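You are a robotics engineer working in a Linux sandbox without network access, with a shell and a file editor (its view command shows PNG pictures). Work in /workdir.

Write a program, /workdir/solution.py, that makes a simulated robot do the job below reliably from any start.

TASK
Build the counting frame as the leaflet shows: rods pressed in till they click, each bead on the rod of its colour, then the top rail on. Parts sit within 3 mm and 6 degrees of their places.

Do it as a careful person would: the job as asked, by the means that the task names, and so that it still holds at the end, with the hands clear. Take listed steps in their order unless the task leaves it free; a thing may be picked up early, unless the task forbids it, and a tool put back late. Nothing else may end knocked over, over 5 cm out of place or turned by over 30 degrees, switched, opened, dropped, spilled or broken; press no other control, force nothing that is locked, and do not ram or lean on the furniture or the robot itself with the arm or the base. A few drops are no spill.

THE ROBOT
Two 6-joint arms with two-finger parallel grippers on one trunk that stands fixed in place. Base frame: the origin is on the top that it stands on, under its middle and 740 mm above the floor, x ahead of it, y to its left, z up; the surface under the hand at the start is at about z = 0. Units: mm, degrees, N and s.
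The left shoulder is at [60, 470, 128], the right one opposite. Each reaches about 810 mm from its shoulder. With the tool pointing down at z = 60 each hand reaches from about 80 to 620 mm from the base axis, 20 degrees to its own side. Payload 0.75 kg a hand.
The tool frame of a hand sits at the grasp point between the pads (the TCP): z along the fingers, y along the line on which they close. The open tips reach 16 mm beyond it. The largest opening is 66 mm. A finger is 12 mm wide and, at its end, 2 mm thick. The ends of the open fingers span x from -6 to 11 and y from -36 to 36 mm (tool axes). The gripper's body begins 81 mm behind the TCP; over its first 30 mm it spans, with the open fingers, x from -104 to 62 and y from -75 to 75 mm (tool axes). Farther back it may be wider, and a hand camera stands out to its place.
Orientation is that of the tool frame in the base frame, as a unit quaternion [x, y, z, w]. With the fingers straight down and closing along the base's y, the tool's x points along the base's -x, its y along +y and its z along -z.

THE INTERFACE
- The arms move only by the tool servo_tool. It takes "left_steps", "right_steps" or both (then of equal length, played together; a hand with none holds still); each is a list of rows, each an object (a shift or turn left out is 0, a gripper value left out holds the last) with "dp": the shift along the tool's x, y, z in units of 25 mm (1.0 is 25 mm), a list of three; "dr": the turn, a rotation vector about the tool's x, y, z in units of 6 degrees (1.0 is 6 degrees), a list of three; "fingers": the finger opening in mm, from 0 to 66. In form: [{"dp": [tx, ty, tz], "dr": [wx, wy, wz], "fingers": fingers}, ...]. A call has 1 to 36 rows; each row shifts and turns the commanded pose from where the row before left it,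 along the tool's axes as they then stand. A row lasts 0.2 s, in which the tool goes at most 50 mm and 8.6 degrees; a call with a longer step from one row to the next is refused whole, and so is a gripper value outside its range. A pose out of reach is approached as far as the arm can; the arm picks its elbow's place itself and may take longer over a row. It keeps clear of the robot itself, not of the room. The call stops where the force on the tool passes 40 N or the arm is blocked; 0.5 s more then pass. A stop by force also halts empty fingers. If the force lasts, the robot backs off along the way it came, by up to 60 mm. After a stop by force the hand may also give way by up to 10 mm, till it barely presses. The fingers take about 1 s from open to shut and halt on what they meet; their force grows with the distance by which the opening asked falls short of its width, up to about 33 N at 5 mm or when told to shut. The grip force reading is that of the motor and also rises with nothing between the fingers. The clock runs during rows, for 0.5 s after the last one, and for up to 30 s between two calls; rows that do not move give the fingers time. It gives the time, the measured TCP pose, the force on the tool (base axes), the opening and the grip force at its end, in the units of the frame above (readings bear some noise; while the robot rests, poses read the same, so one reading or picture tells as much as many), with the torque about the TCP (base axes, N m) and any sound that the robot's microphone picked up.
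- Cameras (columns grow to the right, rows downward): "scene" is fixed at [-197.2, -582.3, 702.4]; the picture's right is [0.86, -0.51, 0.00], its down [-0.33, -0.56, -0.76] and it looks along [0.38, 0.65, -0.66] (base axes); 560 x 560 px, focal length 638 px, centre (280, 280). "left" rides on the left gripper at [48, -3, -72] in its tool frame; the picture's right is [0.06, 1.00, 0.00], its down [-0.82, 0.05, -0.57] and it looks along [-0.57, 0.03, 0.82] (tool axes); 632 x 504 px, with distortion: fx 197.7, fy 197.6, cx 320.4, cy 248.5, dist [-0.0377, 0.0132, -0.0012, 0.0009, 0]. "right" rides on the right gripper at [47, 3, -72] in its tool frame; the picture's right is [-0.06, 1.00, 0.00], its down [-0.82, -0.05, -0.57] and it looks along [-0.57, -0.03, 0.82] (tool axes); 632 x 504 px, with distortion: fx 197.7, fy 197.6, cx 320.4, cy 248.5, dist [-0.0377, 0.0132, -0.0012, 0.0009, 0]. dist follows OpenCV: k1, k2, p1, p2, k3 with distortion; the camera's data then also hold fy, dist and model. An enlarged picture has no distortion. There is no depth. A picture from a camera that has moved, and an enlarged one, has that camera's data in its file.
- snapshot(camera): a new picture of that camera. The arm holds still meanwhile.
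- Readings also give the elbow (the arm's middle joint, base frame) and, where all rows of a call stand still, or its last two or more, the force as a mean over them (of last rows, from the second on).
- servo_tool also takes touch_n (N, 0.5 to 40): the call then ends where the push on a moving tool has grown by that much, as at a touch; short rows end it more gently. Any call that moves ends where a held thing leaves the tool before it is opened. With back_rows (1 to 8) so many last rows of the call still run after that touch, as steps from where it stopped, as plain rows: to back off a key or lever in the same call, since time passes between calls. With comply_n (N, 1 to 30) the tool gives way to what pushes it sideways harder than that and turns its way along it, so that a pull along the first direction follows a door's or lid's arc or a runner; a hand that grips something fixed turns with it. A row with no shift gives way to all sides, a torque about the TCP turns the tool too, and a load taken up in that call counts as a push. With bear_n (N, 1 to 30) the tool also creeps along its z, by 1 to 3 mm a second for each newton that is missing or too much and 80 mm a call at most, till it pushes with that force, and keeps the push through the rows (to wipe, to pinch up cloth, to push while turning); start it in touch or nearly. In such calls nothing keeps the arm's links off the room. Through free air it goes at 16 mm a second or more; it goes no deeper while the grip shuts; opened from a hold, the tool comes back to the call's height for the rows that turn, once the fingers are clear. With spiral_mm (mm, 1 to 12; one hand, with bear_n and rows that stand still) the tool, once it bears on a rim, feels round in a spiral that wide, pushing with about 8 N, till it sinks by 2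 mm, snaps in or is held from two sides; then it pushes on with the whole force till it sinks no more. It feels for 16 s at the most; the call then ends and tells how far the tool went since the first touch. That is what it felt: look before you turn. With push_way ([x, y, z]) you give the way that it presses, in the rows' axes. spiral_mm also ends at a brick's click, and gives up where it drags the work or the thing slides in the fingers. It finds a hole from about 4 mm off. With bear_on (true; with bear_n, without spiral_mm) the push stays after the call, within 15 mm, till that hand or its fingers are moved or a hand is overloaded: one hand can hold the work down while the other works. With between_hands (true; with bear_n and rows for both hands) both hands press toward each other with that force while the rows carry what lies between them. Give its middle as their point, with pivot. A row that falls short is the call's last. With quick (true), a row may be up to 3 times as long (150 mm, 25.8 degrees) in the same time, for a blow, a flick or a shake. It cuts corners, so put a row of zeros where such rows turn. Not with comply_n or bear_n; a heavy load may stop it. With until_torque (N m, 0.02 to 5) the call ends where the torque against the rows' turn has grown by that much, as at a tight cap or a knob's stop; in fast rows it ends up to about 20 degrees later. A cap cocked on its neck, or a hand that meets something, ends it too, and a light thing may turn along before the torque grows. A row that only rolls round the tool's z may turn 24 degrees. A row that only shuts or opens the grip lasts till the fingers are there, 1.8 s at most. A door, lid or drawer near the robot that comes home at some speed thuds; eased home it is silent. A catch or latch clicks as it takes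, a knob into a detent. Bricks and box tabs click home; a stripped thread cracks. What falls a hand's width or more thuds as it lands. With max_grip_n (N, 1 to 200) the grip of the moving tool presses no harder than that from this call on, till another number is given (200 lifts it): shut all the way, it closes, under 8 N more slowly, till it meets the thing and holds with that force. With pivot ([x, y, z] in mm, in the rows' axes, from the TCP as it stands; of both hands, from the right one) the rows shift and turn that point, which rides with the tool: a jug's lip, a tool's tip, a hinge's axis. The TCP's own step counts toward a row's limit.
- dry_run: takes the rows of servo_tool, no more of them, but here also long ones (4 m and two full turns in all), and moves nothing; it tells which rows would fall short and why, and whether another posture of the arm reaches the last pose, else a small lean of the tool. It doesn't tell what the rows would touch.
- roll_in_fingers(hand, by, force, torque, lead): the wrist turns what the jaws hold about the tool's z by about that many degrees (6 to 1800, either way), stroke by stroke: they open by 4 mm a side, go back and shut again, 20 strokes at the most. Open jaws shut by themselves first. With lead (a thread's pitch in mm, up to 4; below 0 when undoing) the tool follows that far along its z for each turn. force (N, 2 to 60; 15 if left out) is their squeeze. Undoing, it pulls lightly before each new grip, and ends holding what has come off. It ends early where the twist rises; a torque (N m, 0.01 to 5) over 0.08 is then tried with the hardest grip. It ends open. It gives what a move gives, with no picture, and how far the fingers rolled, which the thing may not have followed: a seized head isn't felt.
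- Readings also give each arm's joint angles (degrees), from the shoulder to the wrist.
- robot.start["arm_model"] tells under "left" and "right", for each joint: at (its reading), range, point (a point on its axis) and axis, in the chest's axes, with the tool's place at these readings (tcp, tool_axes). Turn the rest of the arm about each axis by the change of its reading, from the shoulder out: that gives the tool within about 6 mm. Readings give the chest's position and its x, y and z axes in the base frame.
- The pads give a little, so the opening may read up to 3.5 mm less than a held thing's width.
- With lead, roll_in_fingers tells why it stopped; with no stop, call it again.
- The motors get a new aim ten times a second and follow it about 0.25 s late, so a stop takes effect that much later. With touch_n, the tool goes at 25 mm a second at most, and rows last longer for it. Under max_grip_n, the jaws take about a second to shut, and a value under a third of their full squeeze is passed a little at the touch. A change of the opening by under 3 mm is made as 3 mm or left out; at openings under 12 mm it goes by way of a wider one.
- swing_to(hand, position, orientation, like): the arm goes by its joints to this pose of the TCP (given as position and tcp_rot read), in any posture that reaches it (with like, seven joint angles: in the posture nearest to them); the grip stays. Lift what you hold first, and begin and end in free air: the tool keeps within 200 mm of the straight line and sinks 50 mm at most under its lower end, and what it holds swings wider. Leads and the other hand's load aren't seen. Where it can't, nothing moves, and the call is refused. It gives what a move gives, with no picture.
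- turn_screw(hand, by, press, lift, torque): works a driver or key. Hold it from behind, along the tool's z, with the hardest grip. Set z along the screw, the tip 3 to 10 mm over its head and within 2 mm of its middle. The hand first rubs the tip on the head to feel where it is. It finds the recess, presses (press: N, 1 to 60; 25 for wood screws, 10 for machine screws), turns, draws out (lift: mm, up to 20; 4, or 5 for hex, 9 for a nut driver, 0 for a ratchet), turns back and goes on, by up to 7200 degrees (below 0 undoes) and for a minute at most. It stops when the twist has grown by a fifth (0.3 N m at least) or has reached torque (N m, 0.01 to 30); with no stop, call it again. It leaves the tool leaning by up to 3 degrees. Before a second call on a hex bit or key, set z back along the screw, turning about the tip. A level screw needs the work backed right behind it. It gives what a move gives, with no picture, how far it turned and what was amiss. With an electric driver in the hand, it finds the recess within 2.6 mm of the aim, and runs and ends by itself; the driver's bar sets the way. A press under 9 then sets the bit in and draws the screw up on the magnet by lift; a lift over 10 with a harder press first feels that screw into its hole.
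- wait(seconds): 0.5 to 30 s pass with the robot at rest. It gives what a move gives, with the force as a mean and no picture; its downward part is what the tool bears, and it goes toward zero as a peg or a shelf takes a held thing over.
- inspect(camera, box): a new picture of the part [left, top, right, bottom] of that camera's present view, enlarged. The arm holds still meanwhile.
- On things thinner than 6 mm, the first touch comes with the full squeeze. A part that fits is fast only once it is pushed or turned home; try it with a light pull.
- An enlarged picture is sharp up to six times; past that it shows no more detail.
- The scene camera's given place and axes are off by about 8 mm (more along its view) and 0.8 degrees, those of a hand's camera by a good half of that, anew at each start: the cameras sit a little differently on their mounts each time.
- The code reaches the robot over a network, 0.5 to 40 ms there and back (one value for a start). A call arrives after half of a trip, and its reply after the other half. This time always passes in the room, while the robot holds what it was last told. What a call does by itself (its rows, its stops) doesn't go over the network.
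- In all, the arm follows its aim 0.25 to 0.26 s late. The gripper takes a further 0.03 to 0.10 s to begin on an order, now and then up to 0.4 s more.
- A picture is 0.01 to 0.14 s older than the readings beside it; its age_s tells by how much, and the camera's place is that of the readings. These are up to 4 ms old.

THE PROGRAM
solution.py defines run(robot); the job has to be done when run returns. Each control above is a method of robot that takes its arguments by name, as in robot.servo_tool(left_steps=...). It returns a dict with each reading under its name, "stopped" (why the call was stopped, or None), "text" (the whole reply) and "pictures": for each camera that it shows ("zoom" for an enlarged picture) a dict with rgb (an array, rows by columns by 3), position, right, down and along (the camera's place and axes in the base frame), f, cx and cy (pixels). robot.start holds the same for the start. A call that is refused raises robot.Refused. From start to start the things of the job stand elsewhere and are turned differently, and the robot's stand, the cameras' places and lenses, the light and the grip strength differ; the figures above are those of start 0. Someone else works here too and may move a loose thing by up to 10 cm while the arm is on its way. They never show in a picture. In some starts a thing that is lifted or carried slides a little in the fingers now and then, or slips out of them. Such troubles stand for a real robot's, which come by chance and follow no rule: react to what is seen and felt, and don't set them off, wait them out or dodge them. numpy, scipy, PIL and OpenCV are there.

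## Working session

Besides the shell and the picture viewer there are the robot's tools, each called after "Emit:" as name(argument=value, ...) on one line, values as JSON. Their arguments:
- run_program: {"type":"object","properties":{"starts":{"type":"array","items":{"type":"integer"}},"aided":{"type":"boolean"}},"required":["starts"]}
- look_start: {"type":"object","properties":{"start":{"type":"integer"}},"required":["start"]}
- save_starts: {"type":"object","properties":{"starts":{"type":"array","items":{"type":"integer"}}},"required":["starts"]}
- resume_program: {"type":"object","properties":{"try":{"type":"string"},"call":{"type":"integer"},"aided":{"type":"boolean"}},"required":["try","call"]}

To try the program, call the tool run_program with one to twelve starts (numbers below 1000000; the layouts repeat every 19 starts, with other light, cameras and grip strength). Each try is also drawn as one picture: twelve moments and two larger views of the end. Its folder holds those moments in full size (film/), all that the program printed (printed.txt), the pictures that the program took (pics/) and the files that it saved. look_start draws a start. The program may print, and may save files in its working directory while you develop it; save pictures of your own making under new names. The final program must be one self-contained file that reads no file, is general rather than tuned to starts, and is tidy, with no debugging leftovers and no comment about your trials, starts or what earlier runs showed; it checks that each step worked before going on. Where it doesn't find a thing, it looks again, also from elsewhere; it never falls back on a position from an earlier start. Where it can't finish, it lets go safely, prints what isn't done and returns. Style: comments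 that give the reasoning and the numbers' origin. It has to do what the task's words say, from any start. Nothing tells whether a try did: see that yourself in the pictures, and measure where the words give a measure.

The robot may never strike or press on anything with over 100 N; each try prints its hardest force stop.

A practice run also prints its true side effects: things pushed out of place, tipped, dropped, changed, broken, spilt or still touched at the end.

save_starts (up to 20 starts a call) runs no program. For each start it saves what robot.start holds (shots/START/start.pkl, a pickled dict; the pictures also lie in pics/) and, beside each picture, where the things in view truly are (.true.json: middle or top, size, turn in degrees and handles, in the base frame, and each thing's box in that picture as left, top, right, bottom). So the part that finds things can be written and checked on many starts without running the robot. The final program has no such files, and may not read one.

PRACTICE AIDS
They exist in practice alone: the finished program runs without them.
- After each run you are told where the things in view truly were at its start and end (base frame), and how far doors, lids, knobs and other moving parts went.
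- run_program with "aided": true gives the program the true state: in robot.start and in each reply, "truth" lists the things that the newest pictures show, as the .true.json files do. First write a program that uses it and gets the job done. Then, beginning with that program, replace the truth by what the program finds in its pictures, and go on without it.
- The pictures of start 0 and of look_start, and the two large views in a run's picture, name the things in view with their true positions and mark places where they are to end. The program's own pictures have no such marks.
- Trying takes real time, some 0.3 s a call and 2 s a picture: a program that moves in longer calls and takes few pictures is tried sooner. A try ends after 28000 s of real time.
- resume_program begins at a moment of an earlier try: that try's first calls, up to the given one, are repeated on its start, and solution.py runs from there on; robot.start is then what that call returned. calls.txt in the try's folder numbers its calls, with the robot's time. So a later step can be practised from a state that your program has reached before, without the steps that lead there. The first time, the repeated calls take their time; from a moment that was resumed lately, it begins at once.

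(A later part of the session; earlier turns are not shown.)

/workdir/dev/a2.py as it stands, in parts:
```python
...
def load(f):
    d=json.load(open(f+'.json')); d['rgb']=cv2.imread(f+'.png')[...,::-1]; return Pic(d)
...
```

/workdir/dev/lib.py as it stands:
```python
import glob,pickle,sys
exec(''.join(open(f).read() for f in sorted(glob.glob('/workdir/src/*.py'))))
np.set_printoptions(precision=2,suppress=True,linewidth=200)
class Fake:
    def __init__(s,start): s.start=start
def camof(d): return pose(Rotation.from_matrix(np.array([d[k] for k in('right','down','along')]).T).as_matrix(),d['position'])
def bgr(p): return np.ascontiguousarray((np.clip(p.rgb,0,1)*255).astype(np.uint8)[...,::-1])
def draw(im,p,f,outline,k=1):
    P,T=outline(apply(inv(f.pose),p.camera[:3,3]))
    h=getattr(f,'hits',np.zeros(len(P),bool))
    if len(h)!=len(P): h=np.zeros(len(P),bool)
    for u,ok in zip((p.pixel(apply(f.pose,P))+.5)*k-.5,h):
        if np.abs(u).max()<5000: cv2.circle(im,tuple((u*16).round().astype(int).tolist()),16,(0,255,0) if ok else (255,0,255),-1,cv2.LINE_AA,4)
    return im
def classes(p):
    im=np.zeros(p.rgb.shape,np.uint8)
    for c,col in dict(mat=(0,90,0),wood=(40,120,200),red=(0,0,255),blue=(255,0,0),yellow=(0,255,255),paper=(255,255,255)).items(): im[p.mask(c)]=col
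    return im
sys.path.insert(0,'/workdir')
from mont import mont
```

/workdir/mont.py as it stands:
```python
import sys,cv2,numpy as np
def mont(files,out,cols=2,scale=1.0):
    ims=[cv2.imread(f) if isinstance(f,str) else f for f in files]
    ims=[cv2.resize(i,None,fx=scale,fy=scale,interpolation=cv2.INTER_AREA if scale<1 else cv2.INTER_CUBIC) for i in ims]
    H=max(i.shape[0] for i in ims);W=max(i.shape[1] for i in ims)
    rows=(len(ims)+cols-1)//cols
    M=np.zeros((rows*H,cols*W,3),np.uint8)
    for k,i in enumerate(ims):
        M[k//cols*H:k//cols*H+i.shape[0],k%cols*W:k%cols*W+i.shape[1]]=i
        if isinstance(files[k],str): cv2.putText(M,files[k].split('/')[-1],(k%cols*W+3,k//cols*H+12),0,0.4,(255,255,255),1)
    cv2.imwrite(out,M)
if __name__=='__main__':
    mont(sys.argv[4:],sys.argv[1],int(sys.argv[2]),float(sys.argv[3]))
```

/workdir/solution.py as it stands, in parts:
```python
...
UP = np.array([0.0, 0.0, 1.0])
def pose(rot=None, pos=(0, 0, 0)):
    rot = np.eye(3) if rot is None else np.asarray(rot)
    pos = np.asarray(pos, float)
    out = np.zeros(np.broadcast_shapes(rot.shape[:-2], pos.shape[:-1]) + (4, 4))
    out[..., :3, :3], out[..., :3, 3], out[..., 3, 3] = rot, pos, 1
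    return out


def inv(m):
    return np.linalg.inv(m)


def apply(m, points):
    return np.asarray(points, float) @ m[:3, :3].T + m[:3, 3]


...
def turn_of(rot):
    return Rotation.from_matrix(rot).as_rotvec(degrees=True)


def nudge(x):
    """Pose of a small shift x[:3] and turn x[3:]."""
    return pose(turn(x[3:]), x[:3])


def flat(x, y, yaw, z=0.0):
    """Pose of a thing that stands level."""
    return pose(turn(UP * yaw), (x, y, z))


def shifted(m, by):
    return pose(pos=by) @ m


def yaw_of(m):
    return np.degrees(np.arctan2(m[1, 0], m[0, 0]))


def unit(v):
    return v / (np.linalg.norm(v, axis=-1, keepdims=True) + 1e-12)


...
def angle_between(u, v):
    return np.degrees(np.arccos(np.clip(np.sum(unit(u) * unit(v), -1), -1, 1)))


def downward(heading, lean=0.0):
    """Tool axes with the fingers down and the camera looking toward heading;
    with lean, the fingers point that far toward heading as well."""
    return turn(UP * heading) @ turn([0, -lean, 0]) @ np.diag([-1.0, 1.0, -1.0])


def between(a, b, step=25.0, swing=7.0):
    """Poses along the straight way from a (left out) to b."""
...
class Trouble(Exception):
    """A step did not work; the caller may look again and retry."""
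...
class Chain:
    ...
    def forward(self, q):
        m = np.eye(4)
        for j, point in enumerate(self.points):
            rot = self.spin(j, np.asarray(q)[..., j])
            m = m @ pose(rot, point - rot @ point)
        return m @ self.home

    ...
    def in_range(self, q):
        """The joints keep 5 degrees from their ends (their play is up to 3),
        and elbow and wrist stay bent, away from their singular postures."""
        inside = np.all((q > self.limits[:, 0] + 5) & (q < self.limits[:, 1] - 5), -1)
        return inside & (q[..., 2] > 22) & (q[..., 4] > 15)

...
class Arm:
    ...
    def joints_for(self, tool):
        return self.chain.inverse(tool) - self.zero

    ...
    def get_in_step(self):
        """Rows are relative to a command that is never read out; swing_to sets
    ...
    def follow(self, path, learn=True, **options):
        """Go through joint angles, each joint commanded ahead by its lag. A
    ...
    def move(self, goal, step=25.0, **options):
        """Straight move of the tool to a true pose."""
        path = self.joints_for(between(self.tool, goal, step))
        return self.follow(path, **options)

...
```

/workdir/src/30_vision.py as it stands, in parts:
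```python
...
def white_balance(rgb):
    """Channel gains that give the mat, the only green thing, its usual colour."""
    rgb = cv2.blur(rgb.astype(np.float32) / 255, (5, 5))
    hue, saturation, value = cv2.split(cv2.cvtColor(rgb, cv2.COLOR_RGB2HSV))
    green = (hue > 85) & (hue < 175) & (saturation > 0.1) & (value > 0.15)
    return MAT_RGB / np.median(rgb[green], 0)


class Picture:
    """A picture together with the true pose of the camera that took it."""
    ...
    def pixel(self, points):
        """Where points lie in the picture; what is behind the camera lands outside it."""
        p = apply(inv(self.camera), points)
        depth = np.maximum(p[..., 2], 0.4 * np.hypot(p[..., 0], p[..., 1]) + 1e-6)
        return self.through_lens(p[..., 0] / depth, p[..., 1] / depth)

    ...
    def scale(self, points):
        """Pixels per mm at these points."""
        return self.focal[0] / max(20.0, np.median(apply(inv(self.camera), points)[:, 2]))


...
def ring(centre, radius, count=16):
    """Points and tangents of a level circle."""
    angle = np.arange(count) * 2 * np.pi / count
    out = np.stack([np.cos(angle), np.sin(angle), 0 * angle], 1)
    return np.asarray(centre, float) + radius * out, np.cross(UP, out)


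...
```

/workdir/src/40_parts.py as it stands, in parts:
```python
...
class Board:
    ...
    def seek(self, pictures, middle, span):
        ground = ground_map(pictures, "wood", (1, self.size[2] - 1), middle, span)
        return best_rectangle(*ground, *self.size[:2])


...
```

View /workdir/v/a.png

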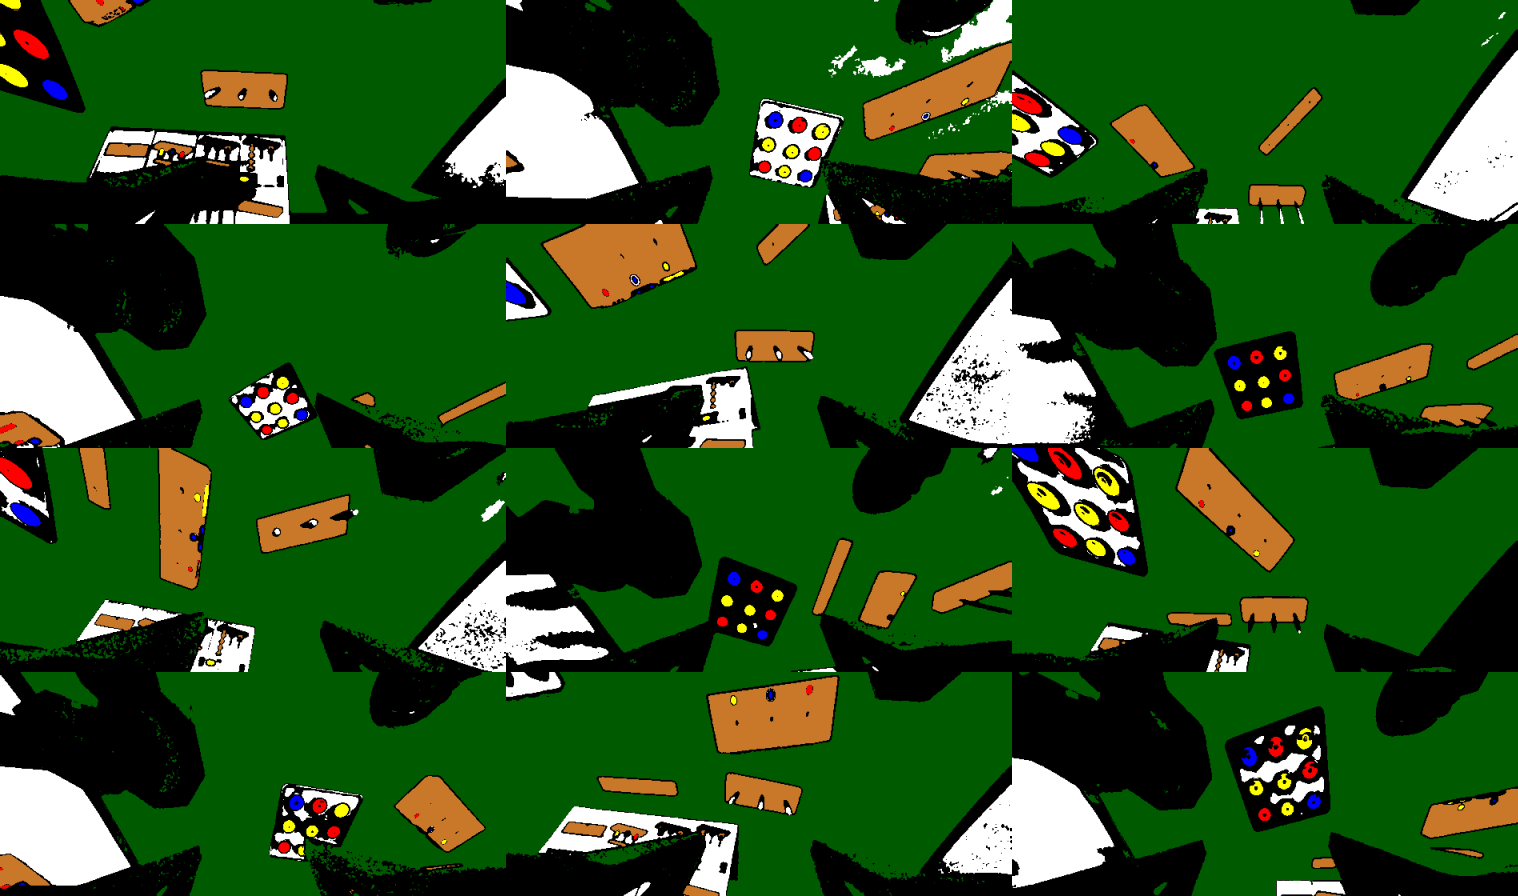

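```bash
cd /workdir && python3 - <<'E'
import cv2,pickle,numpy as np
from mont import mont
ims=[]
for s in (0,9,18,7):
    im=cv2.imread(f'shots/{s}/pics/000_scene.png'); ims.append(im)
mont(ims,'v/a.png',2,1.0)
E
ls runs/004_start1/pics | head -30
```

```text
000_left.json
000_left.png
000_right.json
000_right.png
000_scene.json
000_scene.png
003_zoom.json
003_zoom.png
006_zoom.json
006_zoom.png
008_zoom.json
008_zoom.png
010_zoom.json
010_zoom.png
017_zoom.json
017_zoom.png
019_zoom.json
019_zoom.png
023_zoom.json
023_zoom.png
027_zoom.json
027_zoom.png
032_zoom.json
032_zoom.png
```

View /workdir/v/a.png

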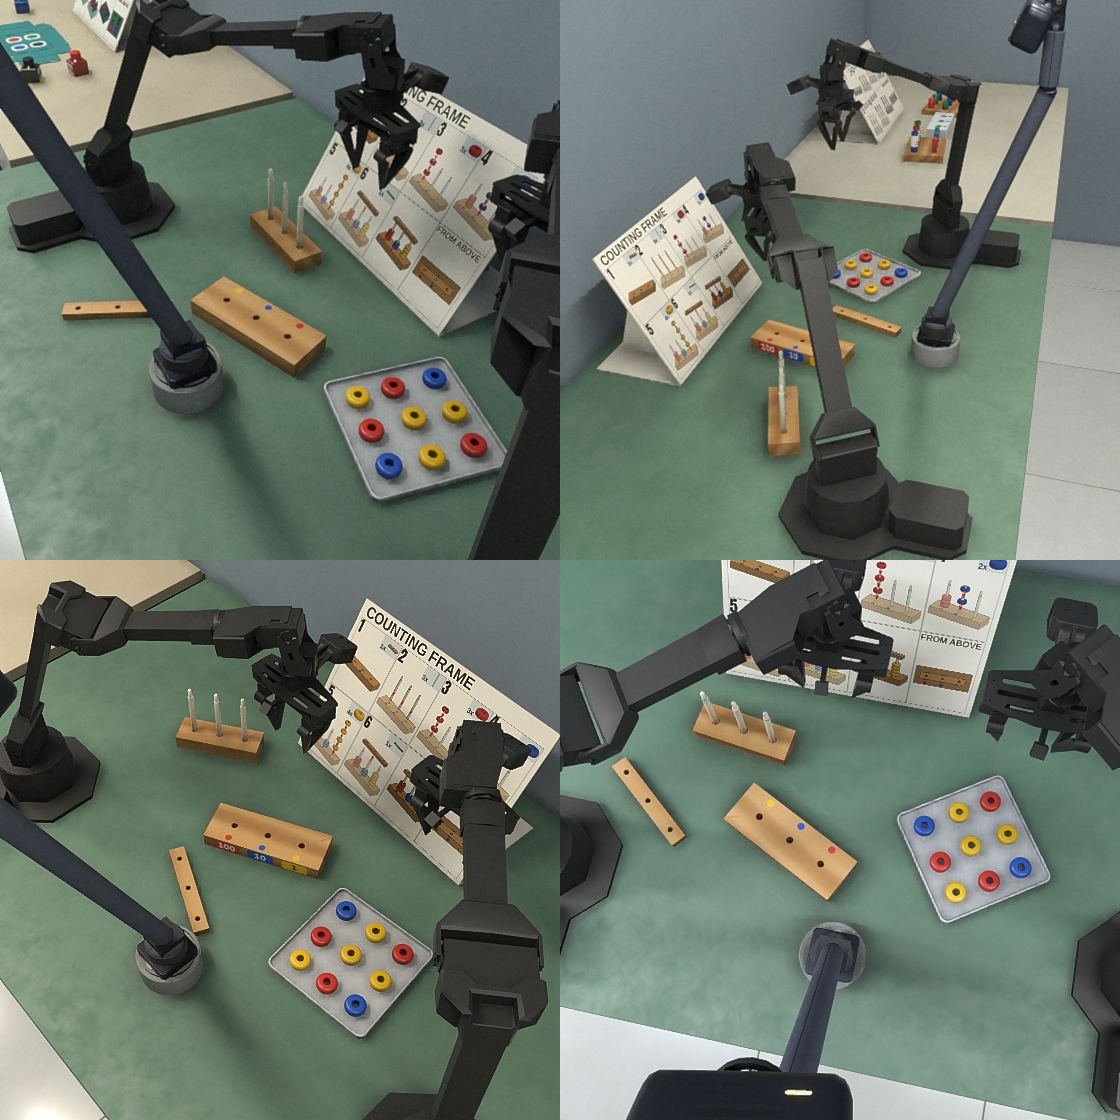

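```bash
cd /workdir && cat > src/50_room.py <<'E'

# ------------------------------------------------------------ what is in the way

def hand_points(opening):
    """Points on the surface of the gripper, in its tool frame. The fingers grow
    from 12 x 2 mm at their tips to 60 x 42 mm at the body."""
    points = []
    for z in np.arange(16, -81, -9.5):
        half, thick = min(30, 6 + 0.34 * (16 - z)), 2 + 0.41 * (16 - z)
        points += [(x, side * (opening / 2 + out), z) for side in (-1, 1) for out in (0, thick / 2, thick)
                   for x in np.linspace(-half, half, 2 + int(half / 6))]
    points += [(x, y, -81) for x in np.linspace(-104, 62, 13) for y in np.linspace(-75, 75, 12)]
    points += [(x, y, -68) for x in (42, 52, 62) for y in (-12, 0, 12)]      # the camera
    points += [(x, y, z) for x in (-110, 0, 62) for y in (-50, 50) for z in (-130, -190)]
    return np.array(points, float)


class Room:
    """Everything that the hand must keep off, as boxes."""

    def __init__(self):
        self.boxes = {}
        self.put("mast foot", np.eye(4), (104, 104, 130))
        self.put("mast", flat(-130, 0, 0), (300, 70, 900))
        for sign in (-1, 1):
            self.put(f"arm foot {sign}", flat(30, sign * 470, 0), (270, 210, 90))

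    def put(self, name, place, size):
        """place is the middle of the box's underside."""
        self.boxes[name] = (inv(place @ pose(pos=(0, 0, size[2] / 2))), np.array(size) / 2)

    def drop(self, name):
        self.boxes.pop(name, None)

    def gap(self, tools, points, skip=()):
        """Least distance of points of the tool from the boxes and the table, for each pose."""
        tools = tools.reshape(-1, 4, 4)
        world = points @ tools[:, :3, :3].transpose(0, 2, 1) + tools[:, None, :3, 3]
        gap = world[..., 2].min(1) if "table" not in skip else np.full(len(tools), np.inf)
        for name, (to_box, half) in self.boxes.items():
            if name not in skip:
                gap = np.minimum(gap, (np.abs(apply(to_box, world)) - half).max(2).min(1))
        return gap
E
cat > src/60_hand.py <<'E'

# ------------------------------------------------------------------ the hands

class Hand(Arm):
    """An arm with its camera, that finds its way round the things in the room."""

    def __init__(self, robot, side, room):
        super().__init__(robot, side)
        self.room = room
        self.view = robot.start["pictures"][side]
        self.gains = white_balance(self.view["rgb"])
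        self.whole = Picture(self.view, self.mount, self.gains)   # the view, in the tool frame
        self.load = np.zeros((0, 3))    # points of what the hand holds, in the tool frame

    def look(self, points=None, margin=10.0):
        """A picture; enlarged to these points, if any are given."""
        box = None
        if points is not None:
            own = apply(inv(self.tool), points)
            pixels, rim = self.whole.pixel(own), margin * self.whole.scale(own)
            low, high = pixels.min(0) - rim, pixels.max(0) + rim
            half = self.whole.size / 2 * np.clip(np.max((high - low) / self.whole.size), 1 / 6, 1)
            middle = np.clip((low + high) / 2, half, self.whole.size - half)
            if half[0] < self.whole.size[0] / 3:
                box = np.r_[middle - half, middle + half].round().astype(int).tolist()
        if box:
            data = self.robot.inspect(camera=self.side, box=box)["pictures"]["zoom"]
        else:
            data = self.robot.snapshot(camera=self.side)["pictures"][self.side]
        return Picture(data, self.tool @ self.mount, self.gains)

    def sees(self, tools, points):
        """Whether all points lie between the picture's upper edge (17 degrees
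        behind the tool's z) and the fingertips (25 degrees before it)."""
        ray = np.einsum("nji,nkj->nki", tools[:, :3, :3], points - tools[:, None, :3, 3]) - self.mount[:3, 3]
        ahead, aside = np.degrees(np.arctan2(-ray[..., 0], ray[..., 2])), np.abs(ray[..., 1]) / ray[..., 2]
        return np.all((ahead > -13) & (ahead < 22) & (aside < 0.8), 1)

    def gap(self, q, skip=()):
        points = np.vstack([hand_points(self.width), self.load])
        return self.room.gap(self.chain.forward(q + self.zero), points, skip)

    def sweep(self, a, b):
        """Joint angles from a to b, in steps that fit a row."""
        way = self.chain.forward(np.linspace(a, b, 9))
        length = np.linalg.norm(np.diff(way[:, :3, 3], axis=0), axis=1).max() * 8
        swing = np.linalg.norm(turn_of(way[1:, :3, :3] @ way[:-1, :3, :3].transpose(0, 2, 1)), axis=1).max() * 8
        return np.linspace(a, b, int(max(length / 36, swing / 7.5)) + 2)[1:]

    def ways_up(self, q):
        """Straight ways from q up to ever more room, if need be drawn back toward
        the shoulder, where the arm reaches higher."""
        tool = self.chain.forward(q + self.zero)
        inward = unit((self.chain.shoulder - tool[:3, 3]) * [1, 1, 0])
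        least = min(MARGIN, self.gap(q)[0] - 1)
        yield q[None], 0
        for rise in (40, 80, 130, 190, 260):
            for back in (0, 50, 100, 170):
                ways = [between(tool, shifted(tool, UP * rise * share + inward * back * late), 30)
                        for share, late in ((1, 1),)]
                path = self.joints_for(ways[0])
                if self.chain.in_range(path).all() and self.gap(path).min() > least:
                    yield np.vstack([q, path]), rise + back
                    break

    def route(self, goal):
        """Joint angles that lead to the goal's without touching anything."""
        options = sorted(((up, down, a + b) for up, a in list(self.ways_up(self.q))
                          for down, b in list(self.ways_up(goal))), key=lambda option: option[2])
        for up, down, _ in options:
            across = self.sweep(up[-1], down[-1])
            fine = np.linspace(up[-1], down[-1], 2 * len(across) + 1)
            if self.gap(fine).min() > MARGIN:
                return np.vstack([up[1:], across, down[-2::-1][:len(down) - 1]])
        raise Trouble(f"the {self.side} hand finds no free way")

    def travel(self, goal, **options):
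        """Go to a pose through free air and come to rest there."""
        for _ in range(2):
            self.get_in_step()
            if self.follow(self.route(self.joints_for(goal)), rest=2, **options):
                return
        raise Trouble(f"the {self.side} hand was stopped on its way: {self.reply['stopped']}")

    def park(self):
        self.travel(pose(downward(0), (290, self.sign * 440, 330)))


MARGIN = 15.0   # kept from everything while travelling; the tool trails its path by up to 10 mm
E
cat > src/70_calibrate.py <<'E'

# ---------------------------------------------------------------- calibration

def facing(picture, guess, slack, reach):
    """Fit of the base, turned the way that its coloured dots say."""
    def dots_seen(place):
        dots = apply(place, BASE.dot_places)
        return sum(picture.share(colour, ring(dot, 3, 8)[0]) for colour, dot in zip(ROD_COLOURS, dots))

    fits = [Fit(picture, BASE.outline, guess @ flat(0, 0, half_turn), slack, reach) for half_turn in (0, 180)]
    return max(fits, key=lambda fit: fit.support + 0.2 * dots_seen(fit.pose))


def sight_base(picture, near=(250, 50), span=350):
    """Pose of the base as a camera of uncertain pose sees it, or None."""
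    score, guess = BASE.seek([picture], near, span)
    if score > 0.4:
        fit = facing(picture, guess, (30, 30, 20, 5, 5, 8), 8)
        if fit.support > 0.8:
            return Fit(picture, BASE.outline, fit.pose, (30, 30, 30, 8, 8, 8), 2).pose
    return None


def calibration_views(hand, base, count):
    """Postures that show the whole base and differ as much as can be."""
    low, high = np.array([-90, -45, -5, -70, 30, -130]), np.array([90, 50, 125, 70, 120, 130])
    low, high = np.maximum(low, hand.chain.limits[:, 0] + 8), np.minimum(high, hand.chain.limits[:, 1] - 8)
    q = np.random.default_rng(0).uniform(low, high, (60000, 6))
    tools = hand.chain.forward(q + hand.zero)
    ray = base[:3, 3] - (tools @ hand.mount)[:, :3, 3]
    good = (hand.sees(tools, apply(base, BASE.corners * [1.15, 1.3, 1])) & hand.chain.in_range(q)
            & (angle_between(ray, -UP) < 42) & (np.linalg.norm(ray, axis=1) < 560)
            & (angle_between(tools[:, :3, 2], -UP) < 45) & (hand.sign * tools[:, 1, 3] > -130))
    q = q[good]
    q = q[hand.gap(q) > 2 * MARGIN] if len(q) else q
    chosen = [hand.q]
    for _ in range(min(count, len(q))):
        apart = np.linalg.norm((q[:, None] - chosen) * [1, 1, 1, 1, 1, 0.5], axis=2).min(1)
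        chosen.append(q[apart.argmax()])
    return sorted(chosen[1:], key=lambda view: view[5])   # the wrist's roll is the slow joint


def adjust(hand, sights, base, drawn):
    """Find the joints' zeros, the camera's seat and the base's place from
    sights of the base, each a pair of joint readings and the base's pose in the
    camera. Gives the base's pose and the worst miss in mm."""
    q, seen = (np.array(column) for column in zip(*sights))
    start = np.r_[np.zeros(12), base[:2, 3], yaw_of(base)]
    # Spread of the zeros, and of the camera's shift and turn on its seat.
    spread = np.r_[1, 1, 1, 3, 3, 3, [4] * 3, [0.5] * 3]

    def misses(x):
        error = inv(flat(*x[12:])) @ hand.chain.forward(q + x[:6]) @ drawn @ nudge(x[6:12]) @ seen
        return np.hstack([(error @ [0, 0, 28, 1])[:, :3] - [0, 0, 28], 2 * turn_of(error[:, :3, :3])])

    def cost(x):
        return np.r_[misses(x).ravel() / 0.4, x[:12] / spread]

    x = least_squares(cost, least_squares(cost, start).x, loss="soft_l1", f_scale=2).x
    hand.zero, hand.mount = x[:6], drawn @ nudge(x[6:12])
    hand.whole.camera = hand.mount
    return flat(*x[12:]), np.abs(misses(x)).max(1)


def calibrate(hand, base):
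    """The fingertips lie up to 6 degrees from where they are read because each
    joint's zero is off. Sights of the base from several sides bring that down to
    about 0.3 mm. Gives the base's pose."""
    drawn, sights = hand.mount, []
    for q in calibration_views(hand, base, 7):
        hand.travel(hand.chain.forward(q + hand.zero))
        picture = hand.look(apply(base, BASE.corners), margin=45 if len(sights) < 2 else 20)
        place = sight_base(picture, base[:2, 3], 170)
        if place is not None:
            sights.append((hand.q, inv(picture.camera) @ place))
            base, miss = adjust(hand, sights, base, drawn)
            print(hand.side, 'cal', hand.q, hand.zero, hand.mount[:3, 3], base[:2, 3], yaw_of(base), miss)
    return base
E
cat > dev/e7.py <<'E'
import pickle
def truth_of(r,name): return [t for t in r['truth'] if t['name'].startswith(name)]
def run(robot):
    np.set_printoptions(precision=2,suppress=True,linewidth=200)
    room=Room(); L=Hand(robot,'left',room);R=Hand(robot,'right',room); S={'start':robot.start,'pics':[]}
    tb=truth_of(robot.start,'count')[0]; base=flat(tb['centre'][0]+15,tb['centre'][1]-10,tb['yaw'])
    room.put('unseen',flat(500,0,0),(800,1000,270))
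    for A in (L,R):
        A.get_in_step(); A.move(shifted(A.tool,[0,0,115]))
    for A in (L,R): A.park()
    for A in (L,R):
        b=calibrate(A,base); print('truth',tb['centre'],tb['yaw'])
        r=robot.inspect(camera=A.side,box=[225,150,425,310])
        S[A.side]=dict(pic=r['pictures']['zoom'],width=A.width,mount=A.mount,zero=A.zero,gains=A.gains)
        A.park()
    pickle.dump(S,open('log.pkl','wb'))
E
cat src/*.py dev/e7.py > solution.py; python3 - <<'E'
import sys; sys.path.insert(0,'/workdir/dev')
from lib import *
S=pickle.load(open('shots/0/start.pkl','rb'))
room=Room(); L=Hand(Fake(S),'left',room);R=Hand(Fake(S),'right',room)
print(L.chain.limits,L.q)
room.put('unseen',flat(500,0,0),(800,1000,270))
import time
for b in ((137,50,110),(410,34,24),(199,250,-82)):
  for H in (L,R):
    t=time.time();v=calibration_views(H,flat(*b),7); print(H.side,time.time()-t,len(v)); print(np.c_[np.array(v),H.chain.forward(np.array(v))[:,:3,3]].round()) if len(v) else 0
E
```

```text
[[-175.  175.]
 [-104.   70.]
 [   2.  178.]
 [-175.  175.]
 [-105.  126.]
 [-175.  175.]] [ 53.84  27.48  52.6    0.04 100.7   53.8 ]
left 0.1841747760772705 7
[[  48.   13.   33.   30.  117. -116.  249.  128.  443.]
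 [  77.  -36.   98.   -2.   91.  -93.  117.  251.  365.]
 [  21.  -44.  112.   38.   93.  -77.  168.  299.  350.]
 [  43.  -17.   78.   40.  108.   -7.  160.  210.  417.]
 [  79.  -44.   99.   -9.  101.   38.  119.  319.  374.]
 [   6.   -5.   82.   44.  117.  100.  311.  321.  354.]
 [  77.  -13.   69.    4.  117.  128.  108.  210.  401.]]
right 0.162322998046875 7
[[  68.   10.   33.    5.  115. -121.  192. -105.  450.]
 [  37.    6.   64.   41.   91. -119.  316. -115.  377.]
 [  82.  -34.  106.    2.   72. -118.   95. -187.  339.]
 [  77.   13.   37.   -1.  114.    0.  157.  -70.  409.]
 [  38.  -39.  106.   32.   81.   17.  176. -246.  376.]
 [  84.  -14.   76.   -9.  112.   74.  119. -206.  378.]
 [  65.   19.   39.    8.  103.  127.  237.  -30.  365.]]
left 0.1588740348815918 7
[[  58.  -31.   93.   -6.   88. -118.  214.  257.  384.]
 [  63.    7.   41.   -1.   90. -106.  268.   71.  474.]
 [   7.   14.   49.   40.  118.  -68.  421.  315.  379.]
 [  70.   16.   25.  -35.  117.  -21.  288.  139.  460.]
 [  13.  -17.   87.   30.  108.   79.  284.  323.  359.]
 [  82.   -8.   85.  -29.   94.   86.  202.  152.  327.]
 [  48.  -37.  107.    3.   68.   96.  241.  253.  356.]]
right 0.1582489013671875 7
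[[  50.   19.   23.   14.  105. -130.  320.  -90.  454.]
 [  69.  -22.   92.  -12.   82. -101.  213. -189.  361.]
 [  27.   16.   47.   39.  110.  -33.  374. -182.  377.]
 [  73.   25.   24.  -17.  107.   59.  253.  -22.  395.]
 [   6.    8.   72.   44.   99.   88.  433. -294.  328.]
 [  19.   33.   24.   35.  111.   96.  489. -209.  342.]
 [  48.  -37.  107.    3.   68.   96.  241. -254.  356.]]
left 0.1576237678527832 7
[[  21.  -41.   80.   24.  113. -124.  147.  356.  460.]
 [  77.  -36.   98.   -2.   91.  -93.  117.  251.  365.]
 [  86.  -17.   67.  -24.  111.  -63.  150.  222.  450.]
 [  15.   -4.   79.   29.  117.   15.  310.  315.  333.]
 [  33.  -43.  103.    5.  103.   44.  183.  369.  348.]
 [  78.  -39.   93.   -5.  116.   91.  103.  342.  381.]
 [   0.  -44.   82.   12.  117.  119.  161.  432.  445.]]
right 0.16936159133911133 7
[[  68.   30.   28.   21.   91. -130.  205.   70.  352.]
 [  79.   22.   35.   -8.   88.  -20.  186.   47.  385.]
 [  73.   24.   27.   25.   94.   20.  127.   44.  414.]
 [  53.   13.   55.   29.   77.   51.  295.   -7.  376.]
 [  66.    6.   57.    8.  100.   74.  207.  -81.  367.]
 [  68.   -2.   78.   12.   63.   83.  206.  -20.  352.]
 [  69.   20.   45.    4.   78.  121.  246.   49.  356.]]
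```

Emit:
run_program(starts=[0,2,16,9], aided=true)

```text
start 0: the program ran to its end; ended at 73 s after 38 calls; force stops 0; side effects: none; picture: runs/009_start0/film.png
truly, at the start (base frame, mm): counting frame base middle [137.0, 50.0, 14.0], turned 110.0 degrees; top rail middle [-34.0, 193.0, 7.0], turned 153.0 degrees; bead middle [190.0, -144.0, 12.0], turned -104.0 degrees; bead middle [173.0, -197.0, 12.0], turned -104.0 degrees; bead middle [161.0, -251.0, 12.0], turned -104.0 degrees; bead middle [242.0, -154.0, 12.0], turned -104.0 degrees; bead middle [235.0, -210.0, 12.0], turned -104.0 degrees; bead middle [215.0, -268.0, 12.0], turned -104.0 degrees; bead middle [304.0, -170.0, 12.0], turned -104.0 degrees; bead middle [289.0, -228.0, 12.0], turned -104.0 degrees; bead middle [273.0, -281.0, 12.0], turned -104.0 degrees; rod middle [286.0, 268.0, 69.0], turned -90.0 degrees; rod middle [286.0, 218.0, 69.0], turned -90.0 degrees; rod middle [287.0, 168.0, 69.0], turned -90.0 degrees; leaflet middle [470.0, 106.0, 133.0], turned -91.0 degrees; bead tray middle [231.0, -212.0, 6.0], turned -104.0 degrees
truly, at the end (base frame, mm): counting frame base middle [137.0, 50.0, 14.0], turned 110.0 degrees; top rail middle [-34.0, 193.0, 7.0], turned 153.0 degrees; bead middle [190.0, -144.0, 12.0], turned -104.0 degrees; bead middle [173.0, -197.0, 12.0], turned -104.0 degrees; bead middle [161.0, -251.0, 12.0], turned -104.0 degrees; bead middle [242.0, -154.0, 12.0], turned -104.0 degrees; bead middle [235.0, -210.0, 12.0], turned -104.0 degrees; bead middle [215.0, -268.0, 12.0], turned -104.0 degrees; bead middle [304.0, -170.0, 12.0], turned -104.0 degrees; bead middle [289.0, -228.0, 12.0], turned -104.0 degrees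; bead middle [273.0, -281.0, 12.0], turned -104.0 degrees; rod middle [286.0, 268.0, 69.0], turned -90.0 degrees; rod middle [286.0, 218.0, 69.0], turned -90.0 degrees; rod middle [287.0, 168.0, 69.0], turned -90.0 degrees; rod block middle [286.0, 218.0, 14.0], turned -90.0 degrees; bead tray middle [231.0, -212.0, 6.0], turned -104.0 degrees
left cal [  81.91  -34.1   105.98    1.72   72.49 -118.37] [ 0.   -0.04  0.17 -2.72 -3.4  -1.64] [ 46.93  -4.25 -70.83] [153.08  49.78] 110.16061885149784 [0.07]
left cal [  47.65   12.23   29.78   29.86  119.05 -116.21] [-0.    0.02 -0.37 -3.11 -2.49 -0.76] [ 45.78  -2.38 -69.15] [154.84  51.14] 110.97679393699225 [0.56 0.44]
left cal [ 46.67 -10.78  80.57  25.11  97.85 -90.19] [ 0.    0.13 -0.56 -3.21 -2.56 -0.93] [ 43.83  -3.17 -69.1 ] [153.58  51.56] 110.71617429601999 [0.54 0.5  0.29]
left cal [ 41.2   15.32  35.14  43.11 112.52  55.28] [ 0.    0.43 -0.63 -3.56 -2.73 -0.72] [ 42.88  -6.2  -71.95] [154.89  53.64] 111.00786752897346 [1.02 0.63 0.57 0.27]
left cal [  5.89  -4.99  82.32  43.59 117.87 100.59] [ 0.    0.23 -0.58 -3.56 -2.74 -0.56] [ 42.49  -5.66 -70.55] [154.24  52.84] 111.1143304715435 [1.32 0.64 0.46 0.54 0.49]
left cal [ 90.18 -27.32  88.69  -5.    98.02 129.12] [ 0.    0.51 -0.63 -3.51 -2.9  -0.81] [ 43.12  -6.28 -71.88] [155.68  52.35] 110.94569431174182 [0.5  0.79 0.29 0.77 1.22 0.79]
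truth [137.0, 50.0, 14.0] 110.0
right cal [  67.79    9.66   32.69    5.42  115.36 -120.91] [-0.   -0.24 -0.05 -1.36  3.06 -0.49] [ 47.59   1.73 -73.16] [127.73  45.85] 110.08480352983526 [0.06]
right cal [  81.52  -34.14  105.79    1.61   72.86 -117.82] [-0.    0.38 -0.21 -1.5   2.18 -0.88] [ 49.16  -0.54 -74.03] [130.65  53.98] 110.25975284357763 [0.31 0.22]
right cal [41.53 -5.71 80.39 34.53 92.39 54.87] [-0.    0.24 -0.5  -1.96  2.82  0.6 ] [ 45.26  -0.27 -73.28] [135.27  51.16] 108.4390595037556 [1.1  0.68 0.69]
right cal [ 58.67  15.77  27.68  25.1  108.6   73.35] [ 0.   -0.05 -0.36 -2.08  2.95  0.52] [ 43.31  -0.06 -73.31] [134.94  48.91] 108.47900981103078 [0.91 0.95 0.99 1.28]
right cal [ 83.9  -13.98  75.62  -9.51 112.52  73.72] [-0.    0.03 -0.13 -1.88  2.66 -0.11] [ 43.41  -0.   -74.57] [133.77  49.87] 109.11734701705248 [1.21 0.95 1.05 1.62 1.06]
right cal [ 36.94 -39.26 104.28  18.7   74.4  121.08] [ 0.   -0.1   0.09 -1.92  2.62 -0.21] [ 43.33  -0.49 -75.04] [133.66  48.63] 109.14678713292194 [1.2  1.03 1.05 1.25 1.11 0.63]
truth [137.0, 50.0, 14.0] 110.0

start 2: the program ran to its end; ended at 75 s after 39 calls; force stops 0; side effects: none; picture: runs/009_start2/film.png
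truly, at the start (base frame, mm): counting frame base middle [410.0, 34.0, 14.0], turned 24.0 degrees; top rail middle [337.0, 326.0, 7.0], turned 137.0 degrees; bead middle [257.0, -207.0, 12.0], turned -61.0 degrees; bead middle [282.0, -258.0, 12.0], turned -61.0 degrees; bead middle [309.0, -306.0, 12.0], turned -61.0 degrees; bead middle [303.0, -179.0, 12.0], turned -61.0 degrees; bead middle [335.0, -226.0, 12.0], turned -61.0 degrees; bead middle [361.0, -282.0, 12.0], turned -61.0 degrees; bead middle [359.0, -149.0, 12.0], turned -61.0 degrees; bead middle [387.0, -202.0, 12.0], turned -61.0 degrees; bead middle [412.0, -252.0, 12.0], turned -61.0 degrees; rod middle [536.0, 359.0, 69.0], turned -94.0 degrees; rod middle [533.0, 309.0, 69.0], turned -94.0 degrees; rod middle [529.0, 259.0, 69.0], turned -94.0 degrees; bead tray middle [333.0, -229.0, 6.0], turned -61.0 degrees; rod block middle [533.0, 309.0, 14.0], turned -94.0 degrees
truly, at the end (base frame, mm): counting frame base middle [410.0, 34.0, 14.0], turned 24.0 degrees; top rail middle [337.0, 326.0, 7.0], turned 137.0 degrees; bead middle [257.0, -207.0, 12.0], turned -61.0 degrees; bead middle [282.0, -258.0, 12.0], turned -61.0 degrees; bead middle [309.0, -306.0, 12.0], turned -61.0 degrees; bead middle [303.0, -179.0, 12.0], turned -61.0 degrees; bead middle [335.0, -226.0, 12.0], turned -61.0 degrees; bead middle [361.0, -282.0, 12.0], turned -61.0 degrees; bead middle [359.0, -149.0, 12.0], turned -61.0 degrees; bead middle [387.0, -202.0, 12.0], turned -61.0 degrees; bead middle [412.0, -252.0, 12.0], turned -61.0 degrees; rod middle [536.0, 359.0, 69.0], turned -94.0 degrees; rod middle [533.0, 309.0, 69.0], turned -94.0 degrees; rod middle [529.0, 259.0, 69.0], turned -94.0 degrees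; bead tray middle [333.0, -229.0, 6.0], turned -61.0 degrees; rod block middle [533.0, 309.0, 14.0], turned -94.0 degrees
left cal [  49.69   18.66   17.51   14.28  104.66 -129.71] [-0.    0.64  0.32 -3.58  0.62 -3.56] [ 47.57  -3.44 -70.47] [419.17  45.41] 24.111662289734653 [0.05]
left cal [ 70.88 -18.49  93.8  -19.39  88.   -91.99] [-0.    0.4   0.35 -4.53  0.83 -2.34] [ 47.31  -1.88 -68.68] [421.5   49.51] 25.99841319083015 [0.22 0.17]
left cal [ 66.27  20.3   27.11 -29.56 103.9  -39.13] [-0.    0.14  0.59 -4.62  0.89 -2.58] [ 45.22  -1.88 -68.42] [418.42  48.17] 25.672218980067594 [0.36 0.54 0.26]
left cal [ 18.64  23.49  31.32  43.28 111.36  25.1 ] [-0.    0.1   0.4  -4.51  1.03 -2.84] [ 45.11  -2.73 -67.85] [416.38  47.78] 25.30620643756148 [1.35 0.47 0.73 0.37]
left cal [ 82.51  15.01  55.33 -33.51  99.29  76.99] [-0.    0.16  0.48 -4.42  0.93 -2.8 ] [ 45.55  -2.35 -68.61] [416.11  47.14] 25.330315391328202 [1.13 0.69 0.37 0.92 0.3 ]
left cal [ 48.11 -37.8  106.98   3.5   68.62  96.41] [ 0.    0.25  0.16 -4.4   1.03 -2.89] [ 45.26  -2.22 -67.41] [416.77  46.03] 25.287967017794287 [1.53 0.8  0.3  0.79 0.48 0.54]
left cal [ 25.45  -5.58  62.75  22.98 105.88 122.19] [ 0.    0.26  0.18 -4.38  1.01 -2.9 ] [ 45.36  -2.09 -67.74] [416.39  46.03] 25.273546333113835 [1.94 0.59 0.24 0.65 0.58 0.53 0.39]
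truth [410.0, 34.0, 14.0] 24.0
right cal [  50.02   19.75   21.04   14.19  105.52 -129.95] [-0.    0.34  0.23 -1.5   1.26 -0.95] [ 47.96   3.49 -70.91] [405.7   31.64] 24.886235568176534 [0.01]
right cal [  68.84  -22.5    91.88  -11.91   81.8  -100.83] [-0.   -0.06  0.32 -2.55  1.09  0.36] [ 44.92   2.92 -68.53] [407.96  27.33] 22.9879787621127 [0.17 0.14]
right cal [ 36.22  -4.55  75.02  24.72  87.28 -65.92] [-0.   -0.19  0.43 -2.79  0.98  0.27] [ 47.46   2.15 -66.65] [411.83  27.04] 22.902935669583236 [0.22 0.36 0.32]
right cal [ 65.91  21.49  27.67 -29.3  101.26 -40.18] [ 0.    0.04 -0.11 -2.53  1.3   0.08] [ 48.09   0.4  -64.96] [411.67  29.58] 23.213188717251363 [0.39 0.41 0.34 0.32]
right cal [ 18.64  23.13  30.61  43.01 109.19  25.37] [-0.    0.13 -0.17 -2.68  1.45 -0.02] [ 48.31   0.83 -65.88] [411.76  27.9 ] 23.222719086558378 [0.59 0.68 0.25 0.69 0.45]
right cal [ 65.1   21.63  25.82 -14.31 111.01 119.32] [ 0.    0.08 -0.09 -2.64  1.46  0.01] [ 47.45   1.09 -66.34] [411.24  27.72] 23.19732881912781 [0.5  0.68 0.47 0.86 0.81 1.46]
right cal [ 35.9  -10.71  93.51  13.01  57.26 129.82] [-0.    0.06 -0.01 -2.67  1.41 -0.02] [ 46.99   0.86 -66.5 ] [411.49  27.56] 23.173667816466583 [0.6  0.83 0.33 1.02 0.64 1.46 0.46]
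truth [410.0, 34.0, 14.0] 24.0

start 16: the program ran to its end; ended at 76 s after 38 calls; force stops 0; side effects: none; picture: runs/009_start16/film.png
truly, at the start (base frame, mm): counting frame base middle [199.0, 250.0, 14.0], turned -82.0 degrees; top rail middle [325.0, -46.0, 7.0], turned 90.0 degrees; bead middle [46.0, -177.0, 12.0], turned -77.0 degrees; bead middle [56.0, -232.0, 12.0], turned -77.0 degrees; bead middle [69.0, -286.0, 12.0], turned -77.0 degrees; bead middle [97.0, -162.0, 12.0], turned -77.0 degrees; bead middle [116.0, -215.0, 12.0], turned -77.0 degrees; bead middle [125.0, -276.0, 12.0], turned -77.0 degrees; bead middle [159.0, -148.0, 12.0], turned -77.0 degrees; bead middle [172.0, -207.0, 12.0], turned -77.0 degrees; bead middle [183.0, -261.0, 12.0], turned -77.0 degrees; rod middle [330.0, 291.0, 69.0], turned -96.0 degrees; rod middle [324.0, 241.0, 69.0], turned -96.0 degrees; rod middle [319.0, 192.0, 69.0], turned -96.0 degrees; rod block middle [324.0, 241.0, 14.0], turned -96.0 degrees; leaflet middle [489.0, -31.0, 133.0], turned -93.0 degrees
truly, at the end (base frame, mm): counting frame base middle [199.0, 250.0, 14.0], turned -82.0 degrees; top rail middle [325.0, -46.0, 7.0], turned 90.0 degrees; bead middle [46.0, -177.0, 12.0], turned -77.0 degrees; bead middle [56.0, -232.0, 12.0], turned -77.0 degrees; bead middle [69.0, -286.0, 12.0], turned -77.0 degrees; bead middle [97.0, -162.0, 12.0], turned -77.0 degrees; bead middle [116.0, -215.0, 12.0], turned -77.0 degrees; bead middle [125.0, -276.0, 12.0], turned -77.0 degrees; bead middle [159.0, -148.0, 12.0], turned -77.0 degrees; bead middle [172.0, -207.0, 12.0], turned -77.0 degrees; bead middle [183.0, -261.0, 12.0], turned -77.0 degrees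; rod middle [330.0, 291.0, 69.0], turned -96.0 degrees; rod middle [324.0, 241.0, 69.0], turned -96.0 degrees; rod middle [319.0, 192.0, 69.0], turned -96.0 degrees; rod block middle [324.0, 241.0, 14.0], turned -96.0 degrees; bead tray middle [113.0, -218.0, 6.0], turned -77.0 degrees
left cal [  20.48  -41.86   80.66   24.39  112.66 -124.29] [-0.   -0.18 -0.67 -0.22 -0.7  -0.5 ] [ 48.63  -0.9  -74.35] [204.26 254.19] -82.29520872962065 [0.05]
left cal [ 87.27 -27.92  81.2  -16.03 100.69 -90.18] [ 0.    0.25 -0.29 -0.02 -1.67 -0.52] [ 47.49  -0.03 -74.66] [209.6  249.47] -82.00414661408686 [0.4  0.19]
left cal [-12.61 -37.8   95.58  45.08 109.19  35.01] [ 0.   -0.07  0.05 -0.09 -1.95 -0.39] [ 45.11   0.72 -75.34] [206.9  249.86] -81.83033993066164 [0.22 0.26 0.07]
left cal [ 69.53 -33.56  90.99   5.92  97.28  53.39] [ 0.   -0.12  0.09 -0.11 -1.94 -0.29] [ 45.13   1.21 -75.27] [206.32 249.87] -81.74270756246416 [0.18 0.4  0.36 0.42]
left cal [  9.06   9.24  57.42  30.12 115.05  60.81] [-0.   -0.05  0.07 -0.13 -1.96 -0.24] [ 45.15   1.21 -75.38] [206.31 249.85] -81.69402567777934 [0.23 0.42 0.31 0.4  0.31]
left cal [ 77.78   4.04  53.7  -19.62 112.28 107.31] [-0.   -0.    0.03 -0.1  -1.92 -0.29] [ 45.41   1.47 -75.18] [206.08 249.71] -81.7640501427992 [0.31 0.5  0.47 0.37 0.35 0.62]
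left cal [  2.1  -44.76  81.4   11.34 116.46 120.43] [ 0.   -0.06  0.02 -0.12 -1.93 -0.15] [ 45.26   1.46 -74.89] [206.02 249.34] -81.63090651792159 [0.31 0.58 0.54 0.47 0.36 0.62 0.33]
truth [199.0, 250.0, 14.0] -82.0
right cal [  67.59   31.     27.51   21.19   91.39 -129.89] [-0.    0.45  0.21  0.71 -0.8   0.13] [ 48.01   4.09 -70.87] [211.92 255.9 ] -82.6760568623589 [0.04]
right cal [ 52.78  18.17  45.39  34.41  99.8  -59.59] [ 0.    0.34  0.01  1.33 -0.39 -0.75] [ 42.01   4.96 -69.54] [200.02 251.93] -81.49881204614837 [0.21 0.21]
right cal [ 83.54  21.55  38.2  -28.09  93.63   2.89] [ 0.   -0.31  0.34  1.93  0.42 -1.1 ] [ 39.86   4.56 -63.59] [189.36 251.8 ] -80.76649322815683 [0.36 0.11 0.39]
right cal [73.12 24.37 27.89 24.79 94.43 20.16] [ 0.   -0.14  0.05  2.08  0.45 -0.96] [ 39.65   3.76 -62.53] [188.72 253.7 ] -80.79624818691852 [0.45 0.37 0.62 0.66]
right cal [67.79 -1.54 77.96 11.3  62.8  83.01] [ 0.   -0.29  0.32  2.03  0.36 -0.97] [ 39.87   3.75 -62.8 ] [189.13 252.87] -80.84411447265283 [0.58 0.61 0.48 0.61 0.23]
right cal [ 42.49  27.    33.1   44.61 104.9  118.61] [-0.   -0.28  0.33  2.1   0.36 -0.97] [ 39.91   3.55 -63.02] [188.4  252.93] -80.80747066260415 [0.55 0.41 0.64 0.6  0.37 0.51]
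right cal [ 68.81  20.39  45.71   4.09  77.42 121.12] [ 0.   -0.29  0.33  2.09  0.36 -0.97] [ 39.98   3.54 -62.99] [188.48 252.91] -80.8087125429696 [0.54 0.4  0.62 0.63 0.39 0.53 0.19]
truth [199.0, 250.0, 14.0] -82.0

start 9: the program ran to its end; ended at 70 s after 39 calls; force stops 0; side effects: none; picture: runs/009_start9/film.png
truly, at the start (base frame, mm): counting frame base middle [271.0, 66.0, 14.0], turned 169.0 degrees; top rail middle [170.0, -74.0, 7.0], turned -17.0 degrees; bead middle [190.0, -203.0, 12.0], turned -116.0 degrees; bead middle [162.0, -252.0, 12.0], turned -116.0 degrees; bead middle [138.0, -302.0, 12.0], turned -116.0 degrees; bead middle [239.0, -225.0, 12.0], turned -116.0 degrees; bead middle [219.0, -277.0, 12.0], turned -116.0 degrees; bead middle [188.0, -330.0, 12.0], turned -116.0 degrees; bead middle [296.0, -253.0, 12.0], turned -116.0 degrees; bead middle [268.0, -307.0, 12.0], turned -116.0 degrees; bead middle [242.0, -355.0, 12.0], turned -116.0 degrees; rod middle [211.0, 346.0, 69.0], turned -70.0 degrees; rod middle [229.0, 299.0, 69.0], turned -70.0 degrees; rod middle [246.0, 252.0, 69.0], turned -70.0 degrees; leaflet middle [556.0, 34.0, 133.0], turned -91.0 degrees; bead tray middle [215.0, -278.0, 6.0], turned -116.0 degrees
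truly, at the end (base frame, mm): counting frame base middle [271.0, 66.0, 14.0], turned 169.0 degrees; top rail middle [170.0, -74.0, 7.0], turned -17.0 degrees; bead middle [190.0, -203.0, 12.0], turned -116.0 degrees; bead middle [162.0, -252.0, 12.0], turned -116.0 degrees; bead middle [138.0, -302.0, 12.0], turned -116.0 degrees; bead middle [239.0, -225.0, 12.0], turned -116.0 degrees; bead middle [219.0, -277.0, 12.0], turned -116.0 degrees; bead middle [188.0, -330.0, 12.0], turned -116.0 degrees; bead middle [296.0, -253.0, 12.0], turned -116.0 degrees; bead middle [268.0, -307.0, 12.0], turned -116.0 degrees; bead middle [242.0, -355.0, 12.0], turned -116.0 degrees; rod middle [211.0, 346.0, 69.0], turned -70.0 degrees; rod middle [229.0, 299.0, 69.0], turned -70.0 degrees; rod middle [246.0, 252.0, 69.0], turned -70.0 degrees; rod block middle [229.0, 299.0, 14.0], turned -70.0 degrees; bead tray middle [215.0, -278.0, 6.0], turned -116.0 degrees
left cal [  77.    -12.59   64.41  -15.51  108.99 -116.16] [ 0.    0.18  0.2   4.31 -3.62  2.53] [ 47.28  -3.26 -70.02] [257.93  40.46] 164.9402885786029 [0.08]
left cal [ 34.18  21.09  38.58  23.18 109.68 -47.96] [ 0.    0.   -0.25  2.   -2.78  5.93] [ 47.04  -7.06 -67.28] [275.53  58.1 ] 169.60323400426856 [0.12 0.11]
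left cal [ 83.31 -27.09  96.25 -21.76 104.02  73.12] [ 0.   -0.23 -0.1   2.18 -2.62  5.92] [ 46.62  -7.05 -66.48] [274.02  58.34] 169.51123414081644 [0.55 0.37 0.42]
left cal [ 65.38  21.38  24.77 -14.22 111.67 119.61] [-0.   -0.28 -0.17  2.13 -2.45  5.52] [ 45.81  -8.09 -66.54] [273.98  59.27] 169.17447770428387 [0.45 0.58 0.77 0.75]
left cal [ 37.85 -39.09 103.89  17.58  74.5  122.14] [-0.   -0.5   0.33  1.97 -2.74  5.47] [ 44.8   -7.08 -67.36] [275.11  60.23] 169.1861995771934 [0.78 0.79 0.67 1.   0.79]
left cal [ 15.17  -6.75  63.87  32.8  117.42 124.12] [-0.   -0.54  0.24  1.89 -2.64  5.41] [ 44.41  -7.23 -66.55] [275.91  60.66] 169.18102533576538 [1.   1.01 0.75 1.04 0.63 0.76]
truth [271.0, 66.0, 14.0] 169.0
right cal [  52.61   17.54   27.46   25.01  100.97 -117.69] [-0.   -0.3  -0.17  3.07 -1.29  2.1 ] [ 48.13   2.92 -72.45] [262.85  66.85] 171.39906468704103 [0.03]
right cal [  45.71  -17.14   93.09   20.31   81.34 -100.88] [-0.    0.12 -0.57  2.01 -1.9   3.2 ] [ 48.7    2.96 -74.01] [272.76  68.21] 169.6128542772844 [0.09 0.06]
right cal [ 29.18  18.61  46.59  33.59 107.03 -22.4 ] [ 0.    0.18 -0.32  2.02 -1.83  2.71] [ 48.54   1.61 -74.93] [271.6   69.24] 170.06948444883494 [0.1  0.18 0.12]
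right cal [ 71.04  16.18  26.58   2.2  109.08 -10.82] [-0.    0.38 -0.39  2.04 -2.01  2.66] [ 48.57   1.27 -75.72] [272.83  69.97] 170.04599377805297 [0.09 0.15 0.26 0.22]
right cal [ 82.79  -4.82  64.27 -32.21  95.59   9.48] [ 0.    0.28 -0.32  2.06 -2.01  2.59] [ 48.38   1.15 -75.04] [272.45  70.46] 170.10697366024385 [0.18 0.21 0.25 0.56 0.3 ]
right cal [ 65.35 -21.84  97.18  15.5   63.6   23.5 ] [-0.    0.27 -0.32  2.06 -1.98  2.66] [ 48.59   1.39 -75.22] [272.52  69.99] 170.0202023886773 [0.19 0.21 0.43 0.37 0.37 0.6 ]
right cal [ 40.41  14.58  41.69  21.71 109.61  95.72] [-0.    0.26 -0.3   2.05 -2.    2.67] [ 48.59   1.44 -75.22] [272.44  70.  ] 170.02100107308257 [0.18 0.22 0.4  0.32 0.51 0.62 0.23]
truth [271.0, 66.0, 14.0] 169.0
```

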